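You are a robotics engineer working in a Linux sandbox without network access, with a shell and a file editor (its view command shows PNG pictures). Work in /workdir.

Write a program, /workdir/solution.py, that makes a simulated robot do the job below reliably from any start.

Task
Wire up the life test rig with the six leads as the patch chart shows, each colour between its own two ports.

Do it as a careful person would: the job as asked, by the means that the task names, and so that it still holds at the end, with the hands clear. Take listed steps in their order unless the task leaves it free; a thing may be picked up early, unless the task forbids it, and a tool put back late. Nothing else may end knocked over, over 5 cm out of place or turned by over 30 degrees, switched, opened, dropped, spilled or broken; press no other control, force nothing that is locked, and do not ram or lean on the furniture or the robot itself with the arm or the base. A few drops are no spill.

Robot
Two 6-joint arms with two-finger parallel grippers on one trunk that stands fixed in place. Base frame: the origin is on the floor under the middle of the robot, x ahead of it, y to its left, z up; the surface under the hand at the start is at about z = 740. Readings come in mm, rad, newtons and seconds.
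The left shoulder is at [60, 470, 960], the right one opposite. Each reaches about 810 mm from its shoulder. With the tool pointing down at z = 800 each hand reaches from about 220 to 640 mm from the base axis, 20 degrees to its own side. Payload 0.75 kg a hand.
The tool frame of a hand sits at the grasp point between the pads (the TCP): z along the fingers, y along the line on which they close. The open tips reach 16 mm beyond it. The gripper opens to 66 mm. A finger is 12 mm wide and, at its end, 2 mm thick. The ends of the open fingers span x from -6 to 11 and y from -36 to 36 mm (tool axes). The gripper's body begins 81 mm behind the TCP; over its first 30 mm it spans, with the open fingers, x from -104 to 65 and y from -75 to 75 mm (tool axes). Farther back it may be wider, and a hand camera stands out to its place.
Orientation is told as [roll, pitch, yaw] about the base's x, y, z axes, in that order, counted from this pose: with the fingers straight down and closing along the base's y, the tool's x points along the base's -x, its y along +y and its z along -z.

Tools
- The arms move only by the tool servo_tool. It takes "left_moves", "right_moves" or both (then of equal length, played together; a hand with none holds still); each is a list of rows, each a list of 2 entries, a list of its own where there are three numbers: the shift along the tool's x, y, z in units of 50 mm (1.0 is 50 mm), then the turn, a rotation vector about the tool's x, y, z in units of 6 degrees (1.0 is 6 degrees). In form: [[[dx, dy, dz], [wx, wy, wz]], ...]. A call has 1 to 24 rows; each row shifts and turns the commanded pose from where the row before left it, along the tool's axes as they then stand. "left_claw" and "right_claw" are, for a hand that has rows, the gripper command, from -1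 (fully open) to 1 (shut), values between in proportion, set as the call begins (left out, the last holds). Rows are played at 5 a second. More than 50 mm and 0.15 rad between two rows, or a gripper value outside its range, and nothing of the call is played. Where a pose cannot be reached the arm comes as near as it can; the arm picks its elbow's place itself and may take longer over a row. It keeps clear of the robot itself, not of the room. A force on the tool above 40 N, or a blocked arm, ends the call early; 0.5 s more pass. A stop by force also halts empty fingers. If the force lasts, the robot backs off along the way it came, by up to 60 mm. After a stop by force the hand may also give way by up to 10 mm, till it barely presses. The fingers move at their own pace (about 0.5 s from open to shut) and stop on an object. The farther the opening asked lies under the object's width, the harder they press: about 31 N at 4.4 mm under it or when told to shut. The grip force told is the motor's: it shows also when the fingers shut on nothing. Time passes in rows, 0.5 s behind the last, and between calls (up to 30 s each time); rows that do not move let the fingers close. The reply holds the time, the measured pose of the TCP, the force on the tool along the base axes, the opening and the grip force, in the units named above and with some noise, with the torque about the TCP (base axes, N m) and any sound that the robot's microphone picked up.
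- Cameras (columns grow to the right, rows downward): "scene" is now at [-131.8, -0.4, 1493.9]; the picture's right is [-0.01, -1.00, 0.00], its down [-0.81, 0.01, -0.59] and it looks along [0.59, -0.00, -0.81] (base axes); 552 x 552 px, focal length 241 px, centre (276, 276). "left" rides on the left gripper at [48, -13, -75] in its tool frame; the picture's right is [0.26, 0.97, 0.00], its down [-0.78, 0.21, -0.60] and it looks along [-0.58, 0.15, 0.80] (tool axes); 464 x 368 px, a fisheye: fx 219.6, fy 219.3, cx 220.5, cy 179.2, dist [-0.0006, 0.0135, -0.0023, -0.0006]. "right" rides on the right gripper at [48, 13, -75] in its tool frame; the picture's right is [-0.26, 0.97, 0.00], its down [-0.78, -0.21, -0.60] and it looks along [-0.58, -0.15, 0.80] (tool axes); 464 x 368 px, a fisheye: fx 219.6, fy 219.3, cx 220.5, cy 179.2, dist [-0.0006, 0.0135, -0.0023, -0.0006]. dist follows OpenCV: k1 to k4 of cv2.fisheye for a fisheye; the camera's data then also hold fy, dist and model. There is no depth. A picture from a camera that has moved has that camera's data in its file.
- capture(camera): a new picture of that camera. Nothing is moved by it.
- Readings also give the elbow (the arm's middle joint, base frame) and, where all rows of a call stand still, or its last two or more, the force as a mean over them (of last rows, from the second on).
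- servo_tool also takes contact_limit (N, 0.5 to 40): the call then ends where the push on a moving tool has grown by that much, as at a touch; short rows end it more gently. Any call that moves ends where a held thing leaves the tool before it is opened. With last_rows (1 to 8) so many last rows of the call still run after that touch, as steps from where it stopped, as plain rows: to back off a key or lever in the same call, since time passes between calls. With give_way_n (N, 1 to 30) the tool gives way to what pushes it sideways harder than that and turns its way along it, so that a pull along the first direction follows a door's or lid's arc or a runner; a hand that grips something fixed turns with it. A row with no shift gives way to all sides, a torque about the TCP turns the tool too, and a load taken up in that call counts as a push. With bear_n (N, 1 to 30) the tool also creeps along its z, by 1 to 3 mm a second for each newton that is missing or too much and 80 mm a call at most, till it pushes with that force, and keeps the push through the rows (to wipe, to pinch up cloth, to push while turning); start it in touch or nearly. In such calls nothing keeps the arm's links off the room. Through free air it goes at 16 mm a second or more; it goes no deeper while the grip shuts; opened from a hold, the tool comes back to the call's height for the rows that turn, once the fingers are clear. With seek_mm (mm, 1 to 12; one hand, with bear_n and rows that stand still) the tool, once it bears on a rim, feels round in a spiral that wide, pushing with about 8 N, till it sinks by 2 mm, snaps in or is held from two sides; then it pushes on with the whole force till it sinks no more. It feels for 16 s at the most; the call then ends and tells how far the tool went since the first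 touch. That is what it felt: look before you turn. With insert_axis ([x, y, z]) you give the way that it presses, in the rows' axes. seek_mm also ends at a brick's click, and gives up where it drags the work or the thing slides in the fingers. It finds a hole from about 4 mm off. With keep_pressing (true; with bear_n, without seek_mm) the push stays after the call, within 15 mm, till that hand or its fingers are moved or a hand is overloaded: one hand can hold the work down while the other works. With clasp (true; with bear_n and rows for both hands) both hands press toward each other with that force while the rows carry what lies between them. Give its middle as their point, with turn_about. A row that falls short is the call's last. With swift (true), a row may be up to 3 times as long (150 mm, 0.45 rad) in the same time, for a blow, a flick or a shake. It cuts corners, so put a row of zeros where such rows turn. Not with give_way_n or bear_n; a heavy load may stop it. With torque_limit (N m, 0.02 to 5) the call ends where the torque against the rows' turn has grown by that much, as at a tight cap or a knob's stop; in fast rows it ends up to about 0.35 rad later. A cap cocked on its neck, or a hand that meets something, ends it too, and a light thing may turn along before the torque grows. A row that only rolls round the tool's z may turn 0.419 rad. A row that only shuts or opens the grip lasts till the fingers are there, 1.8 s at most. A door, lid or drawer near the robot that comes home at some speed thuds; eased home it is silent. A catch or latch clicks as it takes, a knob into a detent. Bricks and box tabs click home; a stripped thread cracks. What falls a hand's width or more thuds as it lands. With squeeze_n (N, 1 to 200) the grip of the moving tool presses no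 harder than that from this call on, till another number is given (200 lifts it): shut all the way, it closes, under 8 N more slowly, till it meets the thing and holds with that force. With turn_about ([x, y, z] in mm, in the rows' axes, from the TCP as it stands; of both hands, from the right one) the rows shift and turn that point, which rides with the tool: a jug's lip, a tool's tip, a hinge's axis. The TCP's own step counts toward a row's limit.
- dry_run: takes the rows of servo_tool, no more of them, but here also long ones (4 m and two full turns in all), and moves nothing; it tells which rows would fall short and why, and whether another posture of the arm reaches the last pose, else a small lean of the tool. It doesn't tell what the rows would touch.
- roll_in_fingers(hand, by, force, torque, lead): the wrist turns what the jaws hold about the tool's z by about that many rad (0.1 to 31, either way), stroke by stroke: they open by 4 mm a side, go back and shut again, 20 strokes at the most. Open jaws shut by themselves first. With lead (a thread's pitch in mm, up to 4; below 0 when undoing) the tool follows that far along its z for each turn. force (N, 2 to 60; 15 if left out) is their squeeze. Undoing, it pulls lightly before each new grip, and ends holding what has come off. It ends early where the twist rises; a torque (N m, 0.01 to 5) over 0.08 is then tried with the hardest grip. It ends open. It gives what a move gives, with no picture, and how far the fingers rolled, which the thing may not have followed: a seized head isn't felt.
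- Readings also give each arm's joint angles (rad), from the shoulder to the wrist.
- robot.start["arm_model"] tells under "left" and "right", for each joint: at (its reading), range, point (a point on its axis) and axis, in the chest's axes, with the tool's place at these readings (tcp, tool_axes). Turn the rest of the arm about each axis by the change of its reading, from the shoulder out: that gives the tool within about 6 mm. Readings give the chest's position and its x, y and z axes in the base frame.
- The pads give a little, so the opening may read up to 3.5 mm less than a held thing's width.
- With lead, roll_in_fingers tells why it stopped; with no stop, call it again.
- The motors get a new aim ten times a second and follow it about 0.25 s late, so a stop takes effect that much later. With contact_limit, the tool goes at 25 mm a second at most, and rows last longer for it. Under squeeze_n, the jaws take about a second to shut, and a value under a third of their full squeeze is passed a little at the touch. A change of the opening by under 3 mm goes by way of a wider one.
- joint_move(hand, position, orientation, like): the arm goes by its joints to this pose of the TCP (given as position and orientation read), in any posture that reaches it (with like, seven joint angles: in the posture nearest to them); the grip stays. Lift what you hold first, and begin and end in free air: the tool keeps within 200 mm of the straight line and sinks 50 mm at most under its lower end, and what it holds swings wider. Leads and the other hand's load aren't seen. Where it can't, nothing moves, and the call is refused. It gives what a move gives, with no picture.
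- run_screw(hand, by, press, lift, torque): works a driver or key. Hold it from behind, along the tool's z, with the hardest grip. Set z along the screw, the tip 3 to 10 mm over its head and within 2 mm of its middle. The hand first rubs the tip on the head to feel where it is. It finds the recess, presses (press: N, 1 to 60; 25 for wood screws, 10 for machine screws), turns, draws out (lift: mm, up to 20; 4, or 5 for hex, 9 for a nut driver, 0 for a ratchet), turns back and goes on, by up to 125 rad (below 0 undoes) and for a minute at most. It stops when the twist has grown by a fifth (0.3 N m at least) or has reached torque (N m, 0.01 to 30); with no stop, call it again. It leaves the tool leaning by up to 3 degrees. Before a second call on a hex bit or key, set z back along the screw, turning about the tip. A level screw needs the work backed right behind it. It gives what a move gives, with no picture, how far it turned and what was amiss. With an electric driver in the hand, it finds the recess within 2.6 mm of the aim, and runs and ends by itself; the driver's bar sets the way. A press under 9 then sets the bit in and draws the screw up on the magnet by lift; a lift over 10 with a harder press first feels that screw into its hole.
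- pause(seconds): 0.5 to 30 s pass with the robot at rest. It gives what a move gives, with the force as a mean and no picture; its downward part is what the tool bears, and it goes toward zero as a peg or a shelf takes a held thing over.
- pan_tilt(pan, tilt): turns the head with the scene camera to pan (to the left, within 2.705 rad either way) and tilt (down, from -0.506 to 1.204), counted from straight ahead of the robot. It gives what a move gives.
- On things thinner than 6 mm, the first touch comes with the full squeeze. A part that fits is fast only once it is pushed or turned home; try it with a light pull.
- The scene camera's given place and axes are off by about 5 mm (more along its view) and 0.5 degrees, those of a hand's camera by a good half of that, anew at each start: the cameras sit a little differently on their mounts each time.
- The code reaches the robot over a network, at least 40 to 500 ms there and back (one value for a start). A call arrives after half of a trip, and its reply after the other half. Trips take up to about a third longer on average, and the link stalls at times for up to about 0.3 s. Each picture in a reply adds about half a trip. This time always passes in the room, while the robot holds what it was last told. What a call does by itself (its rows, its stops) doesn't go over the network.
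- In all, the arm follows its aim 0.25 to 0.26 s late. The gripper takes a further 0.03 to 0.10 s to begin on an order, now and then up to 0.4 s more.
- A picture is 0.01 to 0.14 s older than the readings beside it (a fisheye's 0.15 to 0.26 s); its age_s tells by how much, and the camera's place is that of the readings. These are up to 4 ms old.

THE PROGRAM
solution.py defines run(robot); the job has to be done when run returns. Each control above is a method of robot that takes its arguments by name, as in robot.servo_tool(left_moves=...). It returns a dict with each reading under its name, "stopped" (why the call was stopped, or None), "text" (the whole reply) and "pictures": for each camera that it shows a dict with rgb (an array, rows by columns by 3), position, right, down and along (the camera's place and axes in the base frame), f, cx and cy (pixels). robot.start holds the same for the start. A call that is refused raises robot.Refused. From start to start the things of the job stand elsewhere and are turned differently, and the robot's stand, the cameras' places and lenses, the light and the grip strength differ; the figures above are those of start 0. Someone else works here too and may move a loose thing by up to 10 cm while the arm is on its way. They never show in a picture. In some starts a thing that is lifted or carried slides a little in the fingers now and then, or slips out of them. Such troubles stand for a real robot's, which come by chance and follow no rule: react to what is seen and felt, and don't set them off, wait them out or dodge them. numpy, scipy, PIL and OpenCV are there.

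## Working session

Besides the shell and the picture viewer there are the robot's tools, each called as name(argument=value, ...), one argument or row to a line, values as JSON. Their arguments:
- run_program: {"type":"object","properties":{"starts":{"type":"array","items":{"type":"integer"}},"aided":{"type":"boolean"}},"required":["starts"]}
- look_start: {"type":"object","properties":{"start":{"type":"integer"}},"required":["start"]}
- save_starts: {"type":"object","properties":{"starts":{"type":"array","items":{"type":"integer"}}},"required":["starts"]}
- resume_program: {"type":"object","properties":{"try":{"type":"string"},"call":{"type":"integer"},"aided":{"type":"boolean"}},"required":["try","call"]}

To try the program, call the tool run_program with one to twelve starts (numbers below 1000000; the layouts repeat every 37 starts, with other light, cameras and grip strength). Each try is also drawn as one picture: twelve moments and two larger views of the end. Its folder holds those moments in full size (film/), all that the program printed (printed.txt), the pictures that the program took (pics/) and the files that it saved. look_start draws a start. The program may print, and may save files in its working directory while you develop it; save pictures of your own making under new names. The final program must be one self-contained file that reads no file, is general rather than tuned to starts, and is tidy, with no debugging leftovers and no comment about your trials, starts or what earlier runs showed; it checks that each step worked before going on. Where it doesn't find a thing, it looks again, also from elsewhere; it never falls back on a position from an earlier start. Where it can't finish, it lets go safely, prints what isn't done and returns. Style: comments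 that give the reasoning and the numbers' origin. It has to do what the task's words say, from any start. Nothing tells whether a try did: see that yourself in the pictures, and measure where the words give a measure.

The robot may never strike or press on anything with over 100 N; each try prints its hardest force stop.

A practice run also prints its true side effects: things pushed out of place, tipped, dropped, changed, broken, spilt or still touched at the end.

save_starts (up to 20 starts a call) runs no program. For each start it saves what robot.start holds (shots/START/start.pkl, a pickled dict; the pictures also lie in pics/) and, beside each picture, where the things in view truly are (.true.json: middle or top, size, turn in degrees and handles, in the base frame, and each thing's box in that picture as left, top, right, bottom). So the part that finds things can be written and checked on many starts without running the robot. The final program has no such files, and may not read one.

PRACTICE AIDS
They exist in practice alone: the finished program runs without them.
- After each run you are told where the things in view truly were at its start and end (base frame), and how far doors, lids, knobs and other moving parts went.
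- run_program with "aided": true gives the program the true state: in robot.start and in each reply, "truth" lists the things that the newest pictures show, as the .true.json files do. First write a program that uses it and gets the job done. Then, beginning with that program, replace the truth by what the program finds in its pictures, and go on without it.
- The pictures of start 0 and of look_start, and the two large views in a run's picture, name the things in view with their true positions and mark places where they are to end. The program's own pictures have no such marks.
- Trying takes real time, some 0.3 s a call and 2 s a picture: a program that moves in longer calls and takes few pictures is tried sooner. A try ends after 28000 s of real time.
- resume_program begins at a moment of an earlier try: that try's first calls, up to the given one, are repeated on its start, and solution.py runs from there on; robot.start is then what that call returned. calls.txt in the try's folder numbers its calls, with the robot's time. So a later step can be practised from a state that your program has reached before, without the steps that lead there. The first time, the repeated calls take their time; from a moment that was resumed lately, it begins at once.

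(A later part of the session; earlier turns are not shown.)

```bash
cd /workdir && cat src/g_hand.py
```

```text
# ---------------------------------------------------------------------------
# The hand, and what stands in its way.
# ---------------------------------------------------------------------------
FINGERTIP = 16.0  # beyond the TCP
# A lying plug is taken with the hand leaning back over its cable. At 37 degrees the bracket on
# the hand's back clears the bench then, and the camera clears the panels once the plug is upright.
TILT = rad(37)
LEAN = np.pi / 2 - TILT  # between such a plug and the fingers
JAWS = 27  # opening for a plug: 7 mm to spare a side, and the next plug lies 25 mm off
STAND = 180.0  # up to this x the robot's own stand reaches, 98 mm higher than the bench (both with 3 to 5 mm to spare)
HOVER = 40  # from this height the hand takes its last look at a plug and comes straight down


@functools.lru_cache(None)
def hand_shape(sign, opening):
    """The hand's convex parts in its own axes, and points spread over them.

    Fingers, camera, rail, motor and bracket, as measured in pictures of one hand by the other.
    """
    finger = np.r_[corners((-6, 7), (0, 2), (FINGERTIP,)), corners((-21, 21), (2, 24), (-32,)),
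                   corners((-30, 30), (2, 29), (-62,)), corners((-22, 22), (4, 29), (-85,))] + [0, opening / 2, 0]
    parts = [finger, finger * [1, -1, 1], corners((42, 66), (13 * sign - 10, 13 * sign + 10), (-93, -73)),
             corners((-32, 30), (-77, 77), (-112, -79)), corners((-36, 30), (-36, 36), (-235, -112)),
             corners((-110, -32), (-26, 26), (-148, -96))]
    cloud = np.array([a + (b - a) * t for part in parts for a, b in itertools.combinations(part, 2) for t in np.linspace(0, 1, 7)])
    solids = [Solid(part) for part in parts]
    # Only points on the parts' edges matter, and one for each 8 mm of them.
    cloud = cloud[np.any([(np.abs(solid.heights(cloud)) < 0.01).sum(1) * (solid.gap(cloud) < 0.01) > 1 for solid in solids], axis=0)]
    return solids, np.concatenate([*parts, cloud[np.unique(np.round(cloud / 8), axis=0, return_index=True)[1]]])


class Fingers:
    """What a hand's own fingers hide from its camera."""

    def __init__(self, arm):
        self.tcp, self.axes = arm.pose()
        self.parts = hand_shape(arm.sign, round(arm.reading("opening")))[0][:2]

    def hides(self, eye, points, margin):
        eye, points = (eye - self.tcp) @ self.axes, (points - self.tcp) @ self.axes
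        return np.any([part.hides(eye, points, margin) for part in self.parts], axis=0)


class Socket:
    """A port, the colour that the chart gives it, and whether its plug is in."""

    def __init__(self, box, name):
        self.box, self.name, self.colour, self.filled = box, name, None, False
        self.snags = 0  # how often a cable has been in its plug's way

    def __str__(self):
        return f"{self.colour} lead in {self.box.name} {self.name}"

    @property
    def place(self):
        return self.box.port(self.name)

    def outline(self):
        """Points on a plug that stands here."""
        return self.place + np.r_[corners((-6.5, 0, 6.5), (-6.5, 0, 6.5), (15, BODY)), corners((-3, 3), (-3, 3), (BODY + 10,))]


class Bench:
    """The boxes, their sockets, the chart and the robot's own stand."""

    def __init__(self, boxes):
        self.boxes, self.chart, self.solids = boxes, None, []
        self.sockets = [Socket(box, name) for box in boxes for name in box.ports]

    def rebuild(self):
        self.solids = [Solid(box.to_base(corners(*[(-d / 2, d / 2) for d in box.size[:2]], (-box.size[2], 0)))) for box in self.boxes]
        # The chart is placed by the head camera alone, so it is taken 15 mm nearer and wider.
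        sheet = on_sheet(self.chart - [15, 0, 0], corners((-SHEET[0] / 2 - 15, SHEET[0] / 2 + 15), (0, SHEET[1] + 15), (0,))[:, :2])
        self.solids.append(Solid(np.r_[sheet, sheet * [1, 1, 0] + TABLE * UP]))
        self.solids.append(Solid(corners((-300, STAND), (-800, 800), (600, TABLE + 98))))

    def audit(self, found):
        """Note the ports that these matches show empty. Beside a plug a port's ring correlates by 0.9 at the most."""
        for socket, (box, mark, _, correlation) in itertools.product(self.sockets, found):
            if socket.filled and box is socket.box and norm(mark - box.ports[socket.name]) < 3 and correlation > 0.95:
                note("AUDIT", str(socket), correlation)
                socket.filled = False

    def clearance(self, arm, tcp, axes, opening):
        """How far a hand in one or many poses stays from boxes, chart, stand and the plugs that are in."""
        parts, cloud = hand_shape(arm.sign, opening)
        cloud = tcp[..., None, :] + cloud @ np.swapaxes(axes, -1, -2)
        points = [box.to_base(corners(*[(-d / 2, d / 2) for d in box.size[:2]], (0,))) for box in self.boxes]
        points = (np.concatenate(points + [s.outline() for s in self.sockets if s.filled]) - tcp[..., None, :]) @ axes
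        return np.min([solid.gap(cloud).min(-1) for solid in self.solids] + [part.gap(points).min(-1) for part in parts], axis=0)


class Grasp:
    """A way to take a lying plug: the fingertips stand on the bench on either side of its middle. The camera
    is on the pin's side (turn 0) or the cable's (turn pi), and the hand leans away from the camera by `tilt`.
    Jaws that come down turned by `skew` open wider, and twist the plug into line as they close."""

    def __init__(self, arm, turn=0.0, tilt=TILT, skew=0.0):
        self.arm, self.turn, self.tilt, self.skew = arm, turn, tilt, skew
        self.axes, self.jaws = tool_axes(np.pi + turn + skew, tilt), JAWS + round(25 * abs(skew))
        self.way, self.for_plugging = (arm, turn, tilt, skew), (turn, tilt, skew) == (0, TILT, 0)

    def closed(self):
        return Grasp(self.arm, self.turn, self.tilt)

    def pose(self, place, angle, lift=0.0):
        axes = np.stack([heading(angle), heading(angle + np.pi / 2), heading(angle) * 0 + UP], -1) @ self.axes
        # A leaning finger stands on its corner, 6 mm off its middle.
        return place - FINGERTIP * axes[..., 2] + (6 * abs(np.sin(self.tilt)) - THICK / 2 + lift) * UP, axes

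    def joints(self, plug, lift):
        q, reached = self.arm.joints_for(*self.pose(plug.place, plug.angle, lift), spare=0)
        if not reached:
            raise Trouble("the plug lies out of reach")
        return q

    def possible(self, bench, places, angles, spare=SPARE, room=6):
        """For which of these lying plugs the arm reaches this grasp, with room for the hand on its way down."""
        poses = [self.pose(np.array(places), np.array(angles), lift) for lift in (0, HOVER)]
        (low, low_ok), (high, high_ok) = (self.arm.joints_for(*pose, spare) for pose in poses)
        fits = low_ok & high_ok & (norm(high - low, axis=1) < 1)
        for tcp, axes in poses:
            for part in np.array_split(np.flatnonzero(fits), fits.sum() // 200 + 1):
                fits[part] = bench.clearance(self.arm, tcp[part], axes[part], self.jaws) > room
        return fits

    def grip(self, plug, tcp, axes, on_edge=False):
        """The grip that the hand gets on a plug if it closes in this pose."""
        # That the fingertips stand on the bench fixes the height better than the readings do. Plugs
        # seen seated in their ports show that they then sit 2.9 mm farther up the pads than drawn.
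        height, along = self.pose(plug.place, plug.angle)[0][2] - 2.9 - 2 * on_edge, heading(plug.angle) @ axes
        return Grip((plug.tip - np.r_[tcp[:2], height]) @ axes * [1, 0, 1], np.arctan2(along[0], along[2]), on_edge)


def upright_posture(bench, arm, socket, grip=None):
    """The best joint angles for pushing a plug into a socket; None if there are none."""
    grasp, plug = Grasp(arm), Plug(None, np.zeros(3), 0.0, 1.0)
    grip, best = grip or grasp.grip(plug, *grasp.pose(plug.place, plug.angle)), (None, -np.inf)
    for yaw in np.arange(-1.2, 1.21, 0.08):
        axes = tool_axes(yaw, -np.arcsin(grip.upright[0]))
        q, reached = arm.joints_for(socket.place - axes @ grip.tip, axes)
        if reached:
            room = bench.clearance(arm, *arm.pose(arm.bring(q, grip.tip, socket.place - PIN * UP)), 20)
            # A bent elbow and a bent wrist are steadier; a straight wrist spins the forearm at the least change of pose.
            merit = min(room, 7) / 2 + 4 * min(q[2], 1.1) + 4 * min(q[4], 0.6) - 0.3 * abs(q[3]) - 0.5 * abs(yaw - socket.box.pose[2])
            # The cables rise straight out of the plugs that are in, and should not be pressed.
            for stub in ((s.place + np.outer((60, 80, 100), UP) - arm.pose(q)[0]) @ axes for s in bench.sockets if s.filled):
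                merit -= max(25 - min(part.gap(stub).min() for part in hand_shape(arm.sign, 20)[0]), 0) / 25
            if room > 2 and max(abs(q[3]), abs(q[5])) < 2.6 and merit > best[1]:
                best = (q, merit)
    return best[0]
```

```bash
cd /workdir && cat src/k_job.py
```

```text
# ---------------------------------------------------------------------------
# The job. A lead is lifted whole by one plug, so that it comes free of the
# others, and let down where its second plug will be easy to take. Its rear
# port is served first and each box by the arm on its side: then no hand has to
# reach under or over a cable that is already in.
# ---------------------------------------------------------------------------
CABLE = 400.0
LEAD_LENGTH = 480.0  # from the middle of one plug to the tip of the other
STRAIGHT = 150.0  # so much cable is laid straight behind a plug, which it would turn otherwise
TETHER = 270.0  # how far from a seated plug its twin is carried or laid, so that the cable stays slack
WIDTH = 490.0  # so far to either side of the rig's middle the leads lie; other people's things lie beyond
# Heights of a shaking hand, row by row: down, a rest, and up as fast as swift rows go (150 mm each).
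JERK = (40, -80, -190, -300, -300, -300, -160, -20, 120, 170)
TILTS = np.radians([10, -10, 25, -25, 37, -37])  # for grasps that only carry a plug


class Job:
    def __init__(self, cell):
        self.cell, self.bench, self.arms = cell, cell.bench, cell.arms
        self.ground = None  # the bench as the head camera last saw it
        self.shunned = []  # places at which a plug could not be taken, each with the grasp that failed
        self.tried = []  # places at which the present lead has been laid
        self.ends = []  # where the ends of the present lead came to lie when it was last laid out
        self.vain = []  # places at which a hand has looked and found nothing
        self.middle = np.mean([box.pose[1] for box in self.bench.boxes])

    def sockets(self, colour, filled):
        return [s for s in self.bench.sockets if s.colour == colour and s.filled == filled]

    def room(self, places):
        return np.min([box.distance(places) for box in self.bench.boxes], axis=0)

    def shunning(self, places, more=()):
        return sum(norm(places - place, axis=-1) < 25 for place in [*(place for place, _ in self.shunned), *more])

    def failures(self, plug, grasp):
        return sum(norm(place - plug.place) < 25 and failed.way == grasp.way for place, failed in self.shunned)

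    def whole(self, view):
        """All of the bench that the arms reach, in a picture of the head camera."""
        return Ground(view, (450, 30), (260, 600), self.bench.solids)

    def floor(self):
        """A grid of the places on the bench where leads may be put."""
        near, far = self.cell.front + 40, self.bench.chart[0] - 40
        return level_grid(((near + far) / 2, self.middle), ((far - near) / 2, WIDTH - 70), TABLE + THICK / 2, 20.0)

    def on_floor(self, values, places):
        """Values given on that grid, at any places; beyond it they rise by 10 for each mm."""
        cells = (self.floor()[0, 0, :2] - places[..., :2]) / 20
        within = np.clip(cells, 0, np.subtract(values.shape, 1))
        return ndimage.map_coordinates(values, np.moveaxis(within, -1, 0), order=1) + 200 * norm(cells - within, axis=-1)

    # ---- which port, by which arm ----

    def course(self, colour):
        """The lead's empty sockets in the order in which they are served, each with its arm: the one on
        the side of the lead's rear box (of the narrower, if it has two), wherever that reaches."""
        front, *rear = sorted(self.bench.boxes, key=lambda box: box.pose[0])
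        home = min((s.box for s in self.bench.sockets if s.colour == colour), key=lambda box: (box is front, box.size[1]))
        arms = self.arms if home.pose[1] == max(box.pose[1] for box in rear) else self.arms[::-1]
        course = []
        for socket in sorted(self.sockets(colour, False), key=lambda s: (s.box is front, norm(s.place - arms[0].shoulder))):
            able = [arm for arm in arms if upright_posture(self.bench, arm, socket) is not None]
            if not able:
                raise Trouble("no arm reaches the port")
            course.append((socket, able[0]))
        return course

    def order(self):
        """The leads from the middle of the rear row outward, so that each hand works away from its finished cables."""
        rear = sorted(self.bench.boxes, key=lambda box: box.pose[0])[1:]
        middle = np.mean([box.pose[1] for box in rear])
        ends = {}
        for socket in self.bench.sockets:
            ends.setdefault(socket.colour, []).extend([socket.place[1] - middle] * (socket.box in rear))
        return sorted(ends, key=lambda colour: (len(ends[colour]) < 2, sum(ends[colour]) > 0, abs(sum(ends[colour]))))

    # ---- finding a plug ----

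    def credit(self, plug):
        """How surely a match is a plug. A lone plug scores over 0.8 from close by and one in a heap over 0.6,
        but other people's parts score up to 0.7."""
        return plug.score - 0.2 * (abs(plug.place[1] - self.middle) > WIDTH) - (self.room(plug.place) < 0 or plug.place[0] < self.cell.front - 5)

    def in_vain(self, place):
        return sum(norm(place - other) < 40 for other in self.vain)

    def inspect(self, colour, place, arms):
        """The plugs of a colour round a place, as a hand sees them from close by, and that ground.
        After a look in vain the next is from another side, since glare or a cable may have hidden the plug."""
        count = self.in_vain(place)
        for pitch, arm in itertools.product((*np.roll((10, -5, -20), count // 2), -35), arms):
            q = self.cell.vantage(arm, place, 215, (pitch,), np.roll((0, 40, -40), count))
            if q is not None:
                self.cell.travel(arm, q, opening=66)
                tag("inspect")
                ground = Ground(arm.look(), place, (85, 85), self.bench.solids + [Fingers(arm)])
                plugs = ground.plugs(colour)
                note("inspect", arm.side, place, [(p.place[:2], p.angle, p.score) for p in plugs])
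                plugs = [plug for plug in plugs if self.credit(plug) > 0.6]
                self.vain += [place] * (not plugs)
                return plugs, ground
        return [], None

    def search(self, colour, hint):
        """Give the plugs of a colour, one close look after another."""
        if hint and not self.cell.jolted:
            yield self.inspect(colour, *hint)
        self.ground = self.whole(self.cell.overview())
        plugs = sorted(self.ground.plugs(colour), key=lambda plug: 0.05 * self.shunning(plug.place) - self.credit(plug))
        note("scene", colour, [(p.place[:2], p.angle, p.score) for p in plugs[:5]])
        # The stand, a box or another lead may hide both plugs from the head; then the hand follows the cable.
        traces = sorted((place for place in self.ground.traces(colour) if abs(place[1] - self.middle) < WIDTH), key=self.in_vain)
        tried = []
        for most, places in ((4, [plug.place for plug in plugs if self.credit(plug) > 0]), (6, traces)):
            for place in places:
                near = all(norm(place - s.place) < CABLE for s in self.sockets(colour, True))
                if near and len(tried) < most and all(norm(place - other) > 50 for other in tried):
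                    tried.append(place)
                    yield self.inspect(colour, place, sorted(self.arms, key=lambda arm: norm(arm.shoulder - place)))

    # ---- planning ----

    def givers(self, plug):
        """The grasps in which a plug can be lifted at all, with a cost for leaning and for having little to spare."""
        pose = [plug.place], [plug.angle]
        for skews in ((0,), (0.35, -0.35), (0.7, -0.7)):
            grasps = [Grasp(*way) for way in itertools.product(self.arms, (0, np.pi), TILTS, skews)]
            grasps = [grasp for grasp in grasps if grasp.possible(self.bench, *pose, SPARE / 3, 0)[0]]
            if grasps:
                break
        return {grasp: 40 * abs(grasp.tilt) + 250 * (not grasp.possible(self.bench, *pose)[0]) + 400 * self.failures(plug, grasp)
                for grasp in grasps}

    def poses(self):
        """All ways for a plug to lie on the bench: a grid of places and angles."""
        grid, angles = self.floor(), np.arange(-np.pi, np.pi, np.pi / 12)
        return np.repeat(grid[:, :, None], len(angles), 2), np.broadcast_to(angles, (*grid.shape[:2], len(angles)))

    def chances(self, grasps, places, turns, wanted, caution=1.5):
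        """How likely one of these grasps will take a plug that is meant to lie so, for the `wanted` ones. When
        a plug is let go, the cable shifts it by some 6 mm and turns it by a third of a radian."""
        fits, wanted = np.zeros(turns.shape, bool), ndimage.maximum_filter(wanted, (3, 3, 7), mode=("nearest", "nearest", "wrap"))
        for grasp in grasps:
            untried = wanted & ~fits
            fits[untried] = grasp.possible(self.bench, places[untried], turns[untried], SPARE / 2, 4)
        return ndimage.gaussian_filter(fits * 1.0, np.multiply((0.45, 0.45, 1.2), caution), mode=("nearest", "nearest", "wrap"))

    def staging(self, plug, givers, taker):
        """Where to lay a plug so that the taker can bring it to a port, or at least can lift it if it could not
        so far. Gives the cost, the grasp for carrying it there and the plug as it is to lie (infinite, None, None if there is no way)."""
        best = np.inf, None, None
        if not givers:
            return best
        places, turns = self.poses()
        tips = places + (BODY / 2 + PIN) * heading(turns)
        room = np.minimum(self.room(places), self.room(tips))
        free = (room > 18) & (tips[..., 0] > self.cell.front + 25)
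        free &= np.any([norm(places - arm.shoulder, axis=-1) < 750 for arm in {grasp.arm for grasp in givers}], axis=0)
        cost = (2 * np.maximum(55 - room, 0) + 0.1 * norm(places - plug.place, axis=-1)
                + 900 * self.ground.clutter(places, 20, plug.colour) + 300 * self.shunning(places, self.tried))
        # A cable that is plugged in turns its other plug about half way back to pointing away from the port.
        anchors, aims = self.sockets(plug.colour, True), turns
        for anchor in anchors:
            apart, astray = norm(places - anchor.place, axis=-1), wrap(turns - bearing(places - anchor.place))
            free &= apart < CABLE - 60
            cost += 400 * astray ** 2 + 4 * np.maximum(apart - TETHER - 20, 0)
            aims = turns + np.clip(astray, -0.6, 0.6)
        chances = self.chances([Grasp(taker)], places, turns, free)
        if all(grasp.arm is not taker for grasp in givers):
            lifts = [Grasp(taker, turn, tilt) for tilt in TILTS for turn in (0, np.pi)]
            chances = np.maximum(chances, 0.65 * self.chances(lifts, places, turns, free, 1))
        free &= chances > 0.05
        places, turns, cost = places[free], aims[free], (cost + 700 * (1 - chances))[free]
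        trails = {arm: self.trails(plug.colour, arm, plug.place, places, turns)[0] for arm in {grasp.arm for grasp in givers} if not anchors}
        for grasp, awkward in givers.items():
            q, reached = grasp.arm.joints_for(*grasp.closed().pose(places, turns))
            if anchors:
                # Spinning the wrist twists the cable.
                total = cost + 6 * (q[:, 5] - (grasp.arm.q if self.cell.held else grasp.joints(plug, 0))[5]) ** 2
            else:
                total = cost + trails[grasp.arm]
            total = np.where(reached, total + awkward, np.inf)
            worth = np.argsort(total)[:min(600, np.sum(total < best[0]))]
            fits = worth[grasp.closed().possible(self.bench, places[worth], turns[worth], room=8)]
            if len(fits):
                best = total[fits[0]], grasp, Plug(plug.colour, places[fits[0]], turns[fits[0]], 1.0)
        note("staging", best[0])
        return best

    def landing_costs(self, colour, arm, start):
        """For each place of the floor, how bad it is for letting down the second plug of a lead that hangs over `start`."""
        places = self.floor()
        reach = norm((places - arm.shoulder)[..., :2], axis=-1)
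        # It swings and lands up to 4 cm off, and on its way it must not catch on a box.
        passing = np.min([self.room(start + (places - start) * t) for t in np.linspace(0.2, 1, 9)], axis=0)
        return (0.15 * np.maximum(75 - self.room(places), 0) ** 2 + 4 * np.maximum(self.cell.front + 75 - places[..., 0], 0)
                + 900 * self.ground.clutter(places, 25, colour) + 2 * np.maximum(-passing, 0) + 5 * np.maximum(reach - 610, 0))

    def landing_for_port(self, colour, arm, start, socket, taker):
        """Where the second plug is best left while the first goes into a socket, for the taker to fetch it."""
        places, turns = self.poses()
        out = (places[:, :, 0] - socket.place) * [1, 1, 0]
        outward = np.abs(wrap(turns - bearing(out)[..., None])) <= np.pi / 24
        cost = 700 * (1 - (self.chances([Grasp(taker)], places, turns, outward) * outward).max(-1))
        # From the hand over the port, the cable reaches 280 mm along the bench.
        cost += 9 * np.maximum(norm(out, axis=-1) - 280, 0) + 1.5 * np.maximum(250 - norm(out, axis=-1), 0)
        # The cable is to run neither under the hand nor over another box.
        back = bearing(-arm.pose(upright_posture(self.bench, arm, socket))[1][:, 2])
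        cost += 200 * np.maximum(0.9 - np.abs(wrap(bearing(out) - back)), 0)
        for t in (0.4, 0.6, 0.8):
            cost += 25 * sum(box.distance(socket.place + t * out) < 0 for box in self.bench.boxes if box is not socket.box)
        # It touches down a little farther out, and is drawn straight from there.
        costs, touches = self.landing_costs(colour, arm, start), places[:, :, 0] + 45 * unit(out)
        best = np.unravel_index((cost + (costs + self.on_floor(costs, touches)) / 2).argmin(), cost.shape)
        return places[best][0], touches[best]

    def trails(self, colour, arm, start, places, turns):
        """For plugs that are to lie so, the cost of the best way to lay out the cable, and where the second plug
        then lands. All of the cable is laid out, since slack curls into loops; it may bend once."""
        bends, short = np.array(list(itertools.product(np.arange(-1.6, 1.61, 0.2), (0, 40, 80)))).T
        bend = (places - STRAIGHT * heading(turns))[:, None]
        ends = bend - (LEAD_LENGTH + 10 - STRAIGHT - short)[:, None] * heading(turns[:, None] + bends)
        cost = self.on_floor(self.landing_costs(colour, arm, start), ends) + 50 * bends ** 2 + 0.03 * short ** 2
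        floor = self.floor()
        under = 50 * np.clip(1 - self.room(floor) / 15, 0, 4) + 150 * self.ground.clutter(floor, 12, colour)
        for points in [bend + t * (places[:, None] - bend) for t in (0.3, 0.6)] + [bend + t * (ends - bend) for t in np.arange(0, 1, 0.2)]:
            # A cable may lie nearer to the bench's edge than a plug.
            cost += self.on_floor(under, points + np.clip(floor[-1, 0, 0] - points[..., :1], 0, 25) * [1, 0, 0])
        return cost.min(1), ends[np.arange(len(ends)), cost.argmin(1)]
< truncated lines 232-285 >
..., self.shunning(plug.place) > 1
        # The fingers come down to about 1.7 mm sideways, and a narrow gap may take several tries.
        dithers = [0, 1.5, -1.5, 0.5]
        for _ in range(6):
            # The camera looks along one finger, which hides a side of the plug unless the jaws open wider.
            roomy = self.bench.clearance(arm, *grasp.pose(plug.place, plug.angle, HOVER - 15), grasp.jaws + 16) > 5
            self.cell.travel(arm, grasp.joints(plug, HOVER), opening=grasp.jaws + 16 * int(roomy))
            tag("hover")
            ground = Ground(arm.look(), plug.place, (22, 22), self.bench.solids + [Fingers(arm)])
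            seen = [match for match in ground.plugs(plug.colour, plug) if match.score > 0.52]
            note("hover", [(((p.place - plug.place) @ rot_z(plug.angle))[:2], wrap(p.angle - plug.angle), p.score) for p in seen])
            # Glare can hide a plug from so close; if it was found here twice, the fingers will tell.
            if not seen and not doubted:
                raise Trouble("the plug is gone")
            before, plug = plug, min(seen or [plug], key=lambda other: norm(other.place - plug.place))
            if not grasp.possible(self.bench, [plug.place], [plug.angle], 0, -3)[0]:
                raise Trouble("the plug lies otherwise than it seemed")
            if norm(plug.place - before.place) > 12 or abs(wrap(plug.angle - before.angle)) > 0.25:
                earlier = np.inf
                continue
            gaps, crowded = self.neighbours(ground, plug)
            left, right = np.clip(np.where(np.isinf(gaps), earlier, gaps) / 2 - 0.7, 0.3, (JAWS - THICK) / 2)
            note("gaps", gaps, earlier, crowded)
            aim = plug.shifted(0, (left - right) / 2 + dithers.pop(0))
            height = self.touch_down(grasp, aim, grasp.jaws if grasp.skew else THICK + left + right)
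            # The bench's height is known to 3 mm; a cable is 4 mm thick, and another plug 13.
            if height < 8.5:
                return plug, height, crowded
            arm.move(grasp.joints(aim, HOVER), step=15)
            if not dithers:
                break
        raise Trouble("the fingers do not get down beside the plug")

    def pick(self, grasp, plug, ground):
        """Take a plug that was seen on this ground. Gives the grip, or None if it will do for carrying only."""
        arm = grasp.arm
        self.shunned.append((plug.place, grasp))
        plug, height, crowded = self.reach_down(grasp, plug, self.neighbours(ground, plug)[0])
        arm.play([arm.aim], opening=0)
        # The pads give by 1 mm on a plug. On its edge it is 4 mm wider, and so it is with a cable beside
        # it; that is left lying if the fingers close higher up.
        wide = arm.reading("opening") >= 14
        if wide and crowded:
            arm.play([arm.aim], opening=grasp.jaws)
            arm.move(grasp.joints(plug, 14), step=15)
            arm.move(grasp.joints(plug, height + 5), step=5)
            arm.play([arm.aim], opening=0)
        width, grip = arm.reading("opening"), grasp.grip(plug, *arm.pose(), wide)
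        if not 10 < width < 18.5:
            arm.play([arm.aim], opening=grasp.jaws)
            arm.move(grasp.joints(plug, HOVER), step=15)
            raise Trouble(f"the fingers closed to {width} mm, not on a plug")
        self.shunned.pop()
        self.cell.held = grasp.closed()
        self.cell.travel(arm, grasp.joints(plug, HOVER))
        if not grasp.for_plugging or height > 5 or wide and crowded:
            return None
        tag("grip", grip)
        first = grip.tip.copy()  # DEV
        grip.take(arm.look(), *arm.pose())
        grip.on_edge = arm.reading("opening") >= 14
        contrast = grip.measure((5, 3.5), 0.45, 14)
        note("grip", first, grip.tip, grip.lean - LEAN, contrast, width)
        return grip

    def hang(self, place, goal):
        """Hold the lead up so that its second plug hangs 6 cm over a place. The cable keeps some of every bend
        and twist, so the tail points down as far as it can without a turn on the way to the joint angles `goal`.
        Gives the bench as the head camera then sees it."""
        grasp = self.cell.held
        arm, out = grasp.arm, unit((place - grasp.arm.shoulder) * [1, 1, 0])
        *angles, astray = np.array(list(itertools.product(bearing(out) + np.arange(-1.5, 1.6, 0.3), np.pi - np.arange(0.5, 1.6, 0.2),
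                                                          np.arange(-3, 3.1, 0.25), (-120, -80, -40, 0, 40, 80)))).T
        axes = Rotation.from_euler("ZYZ", np.transpose(angles)).as_matrix()
        tail = -axes @ grasp.axes[0]
        level, rise = tail * [1, 1, 0], 1 + tail[:, 2:]
        # The stiff cable bows out from the tail, the wider and the longer the more that points up.
        tcp = place * [1, 1, 0] + astray[:, None] * out - 35 * rise * unit(level) - 15 * level + (TABLE + LEAD_LENGTH + 55 - 45 * rise) * UP
        q, reached = arm.joints_for(tcp, axes, SPARE / 2)
        reached &= (norm((tcp - HAND * axes[..., 2] - arm.shoulder)[:, :2], axis=1) > 130) & (q[:, 4] > 0.5)
        twist = np.arccos(np.clip(axes[..., 1] @ arm.pose(goal)[1][:, 1], -1, 1))
        cost = np.arccos(np.clip(-tail[:, 2], -1, 1)) ** 2 + 3 * twist ** 2 + 0.15 * np.sum((q - goal) ** 2, 1) + (astray / 25) ** 2
        if not reached.any():
            raise Trouble("the lead cannot be lifted here")
        best = np.where(reached, cost, np.inf).argmin()
        note("hang", q[best], "tail", tail[best], "twist", twist[best], astray[best])
        self.cell.travel(arm, q[best])
        tag("hang")
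        return self.whole(self.cell.head_picture())

    def burdened(self, colour, before, after):
        """Whether another lead has come along with the hanging one, from one picture to the next."""
        below = np.linspace(TABLE * UP, (TABLE + 250) * UP, 8) + self.cell.held.arm.pose()[0] * [1, 1, 0]
        near = norm(after.grid[:, :, None] - after.view.on_level(after.view.pixels(below), TABLE), axis=-1).min(-1) < 130
        # The hand itself is black.
        others = {s.colour for s in self.bench.sockets if not s.filled} - {colour, "black"}
        new = [after.evidence[other] - 1.5 * cv2.dilate(before.evidence[other], np.ones((7, 7))) for other in others]
        area = max([np.sum(near & (image > 0.3)) for image in new], default=0) * after.step ** 2
        note("RIDER" if area > 400 else "rider", area)
        # A lead covers 2500 mm^2 or more of the picture; moving shadows and glints make up to 250.
        return area > 400

    def shake(self, goal):
        """Leads that lay woven wind round each other when one is lifted. Over an open place, let them sink on
        to the bench and jerk the held one up: each jerk strips the other some way down. Gives the last picture."""
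        arm, floor = self.cell.held.arm, self.floor()
        room = np.min([self.room(floor), floor[..., 0] - self.cell.front, WIDTH + 50 - np.abs(floor[..., 1] - self.middle)], axis=0)
        cost = 0.3 * np.abs(norm((floor - arm.shoulder)[..., :2], axis=-1) - 380) - np.minimum(room, 170)
        self.hang(floor.reshape(-1, 3)[cost.argmin()], goal)
        tcp = arm.pose()[0]
        way = [arm.passing(arm.q, tcp + height * UP) for height in JERK]
        way = [arm.aim + q - arm.q for q in way if q is not None]
        if way and self.cell.room(arm, way, 16) > 20:
            arm.play(way * 6 + way[-1:] * 3, swift=True)
        tag("shaken")
        return self.whole(self.cell.head_picture())

    def lifting_place(self, start):
        """Over which place to lift a lead that is held at `start`. Its second plug is dragged there and could
        hook on a box, so a lead that was laid out past one is lifted from beyond it, as far as the arm reaches."""
        trail = np.linspace(max(self.ends + [start], key=lambda end: norm(end - start)), start, 20)
        blocked, near = self.room(trail) < 25, norm((trail - self.cell.held.arm.shoulder)[:, :2], axis=1) < 580
        return trail[max(blocked.argmax() - 1, near.argmax())] if blocked.any() and near.any() else start

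    def paying_out(self, colour, start, landing, end, goal):
        """Lift the whole lead where it lies and carry it over a landing place. Gives the way on to above
        `end`, along which the second plug touches down and the cable is laid out."""
        way, last = unit((end - landing) * [1, 1, 0]), norm((end - landing)[:2])
        start, self.ends = self.lifting_place(start), []
        before = self.hang(start, goal)
        for left in reversed(range(6)):
            after = self.hang(landing - 25 * way, goal)
            if not left or not self.burdened(colour, before, after):
                break
            before = self.shake(goal)
        tcp, self.ends = self.cell.held.arm.pose()[0], [landing, end]
        bow, taut = (tcp - landing + 25 * way) * [1, 1, 0], tcp[2] - TABLE - 70
        lengths = np.linspace(25, last, 4)[:, None]
        heights = np.minimum(np.sqrt(np.maximum(taut ** 2 - lengths ** 2, 0)) - 25, LEAD_LENGTH + 80 - lengths)
        return list(landing + lengths * way + bow * (1 - lengths / last) + UP * np.maximum(heights, CRUISE - TABLE))

    @staticmethod
    def arch(anchor, places):
        """These places, raised on to an arch over the lead's seated plug. Carried along it, the
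        cable is lifted clear and cannot catch on the boxes or the other plugs."""
        heights = np.sqrt(np.maximum(TETHER ** 2 - norm((places - anchor.place)[:, :2], axis=1) ** 2, 0))
        return list(places * [1, 1, 0] + UP * np.maximum(anchor.place[2] + BODY + heights, CRUISE)[:, None])

    def overhead(self, anchor, end, beyond=0.0):
        """The way along that arch, if a box lies between. By going `beyond` the end, the slack falls away from the arm."""
        arm = self.cell.held.arm
        aside = np.cross(UP, unit((end - anchor.place) * [1, 1, 0]))
        places = np.linspace(arm.pose()[0], end + beyond * aside * np.sign(aside @ (end - arm.shoulder)), 6)[1:]
        return self.arch(anchor, places) if self.room(places).min() < 20 else []

    def lay(self, laid):
        grasp = self.cell.held
        arm, anchors, start = grasp.arm, self.sockets(laid.colour, True), grasp.arm.pose()[0]
        again = any(norm((place - start)[:2]) < 100 for place in self.tried)
        self.tried.append(laid.place)
        if anchors and again:
            # The plug has not stayed as it was laid; its cable may have caught round a corner.
            ends = np.array([start, laid.place, laid.place]) - anchors[0].place
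            via = self.arch(anchors[0], anchors[0].place + ends * [[0.7], [0.3], [0.7]])
        elif anchors:
            via = self.overhead(anchors[0], laid.place)[:-1]
        else:
            landing = self.trails(laid.colour, arm, start, laid.place[None], np.array([laid.angle]))[1][0]
            note("land at", landing)
            via = self.paying_out(laid.colour, start, landing, laid.shifted(-STRAIGHT, 0).place, grasp.joints(laid, HOVER))
        # Coming in along the pin draws the cable straight, so that it does not turn the plug afterwards.
        behind = laid.shifted(-45, 0)
        first = behind if grasp.possible(self.bench, [behind.place], [behind.angle], room=12)[0] else laid
        self.cell.travel(arm, grasp.joints(first, HOVER), via=via)
        self.touch_down(grasp, laid)
        arm.play([arm.aim], opening=JAWS)
        self.cell.held = None
        arm.move(grasp.joints(laid, HOVER), step=15)
        tag("laid")  # DEV
        self.cell.link.capture("scene")  # DEV

    def lay_ready(self, colour, taker):
        """Lay the held plug where the taker can grip it afresh. Gives where to look for it."""
        grasp = self.cell.held
        laid = self.staging(Plug(colour, grasp.arm.pose()[0], 0.0, 1.0), {grasp: 0}, taker)[2]
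        if not laid:
            raise Trouble("no room to lay the plug")
        note("lay", laid.place[:2], laid.angle)
        self.lay(laid)
        return laid.place, [taker, grasp.arm]

    def let_go(self, colour):
        """Free the hand after trouble. Gives where to look for the plug, if it was laid down in good order."""
        for _ in range(2):
            if self.cell.held and self.cell.held.arm.reading("opening") > 8:
                try:
                    return self.lay_ready(colour, self.cell.held.arm)
                except Trouble as trouble:
                    note("TROUBLE laying", trouble)
        if self.cell.held:
            arm, self.cell.held = self.cell.held.arm, None
            arm.play([arm.rest()], opening=JAWS)
        return None

    # ---- the whole ----

    def advance(self, colour, hint):
        """Plug in one plug of a lead, or lay it ready. Gives where to look next, if that is known."""
        for plugs, ground in self.search(colour, hint):
            (socket, taker), *later = self.course(colour)
            plan = self.plan(plugs, ground, taker)
            if plan:
                break
        else:
            raise Trouble("no plug to be had")
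        plug, grasp, laid = plan
        note("plan", str(socket), grasp.arm.side, plug.place[:2], plug.angle, grasp.tilt, grasp.skew, laid and (laid.place[:2], laid.angle, taker.side))
        grip = self.pick(grasp, plug, ground)
        if laid:
            self.lay(laid)
            return laid.place, [taker, grasp.arm]
        if not grip:
            return self.lay_ready(colour, taker)
        insertion = Insertion(self.cell, taker, socket, grip)
        note("insert", insertion.posture)
        if later:
            place, landing = self.landing_for_port(colour, taker, plug.place, socket, later[0][1])
            note("land at", landing, place)
            via, hint = self.paying_out(colour, plug.place, landing, socket.place, insertion.posture), (place, [later[0][1], taker])
        else:
            via, hint = self.overhead(self.sockets(colour, True)[0], socket.place, 55), None
        insertion.approach(via)
        insertion.run()
        return hint

    def wire(self, colour):
        hint, troubles = None, 0
        self.shunned, self.tried, self.ends = [], [], []
        for _ in range(12):
            if not self.sockets(colour, False) or troubles > 4:
                return
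            note("==", colour)
            try:
                hint = self.advance(colour, hint)
            except Trouble as trouble:
                note("TROUBLE", trouble)
                troubles += 1
                hint = self.let_go(colour)

    def work(self):
        """Wire all leads. One that gives trouble waits till the others are out of its way."""
        for _ in range(3):
            for colour in self.order():
                self.wire(colour)
            with contextlib.suppress(Trouble):
                self.cell.overview()
                if all(socket.filled for socket in self.bench.sockets):
                    return
```

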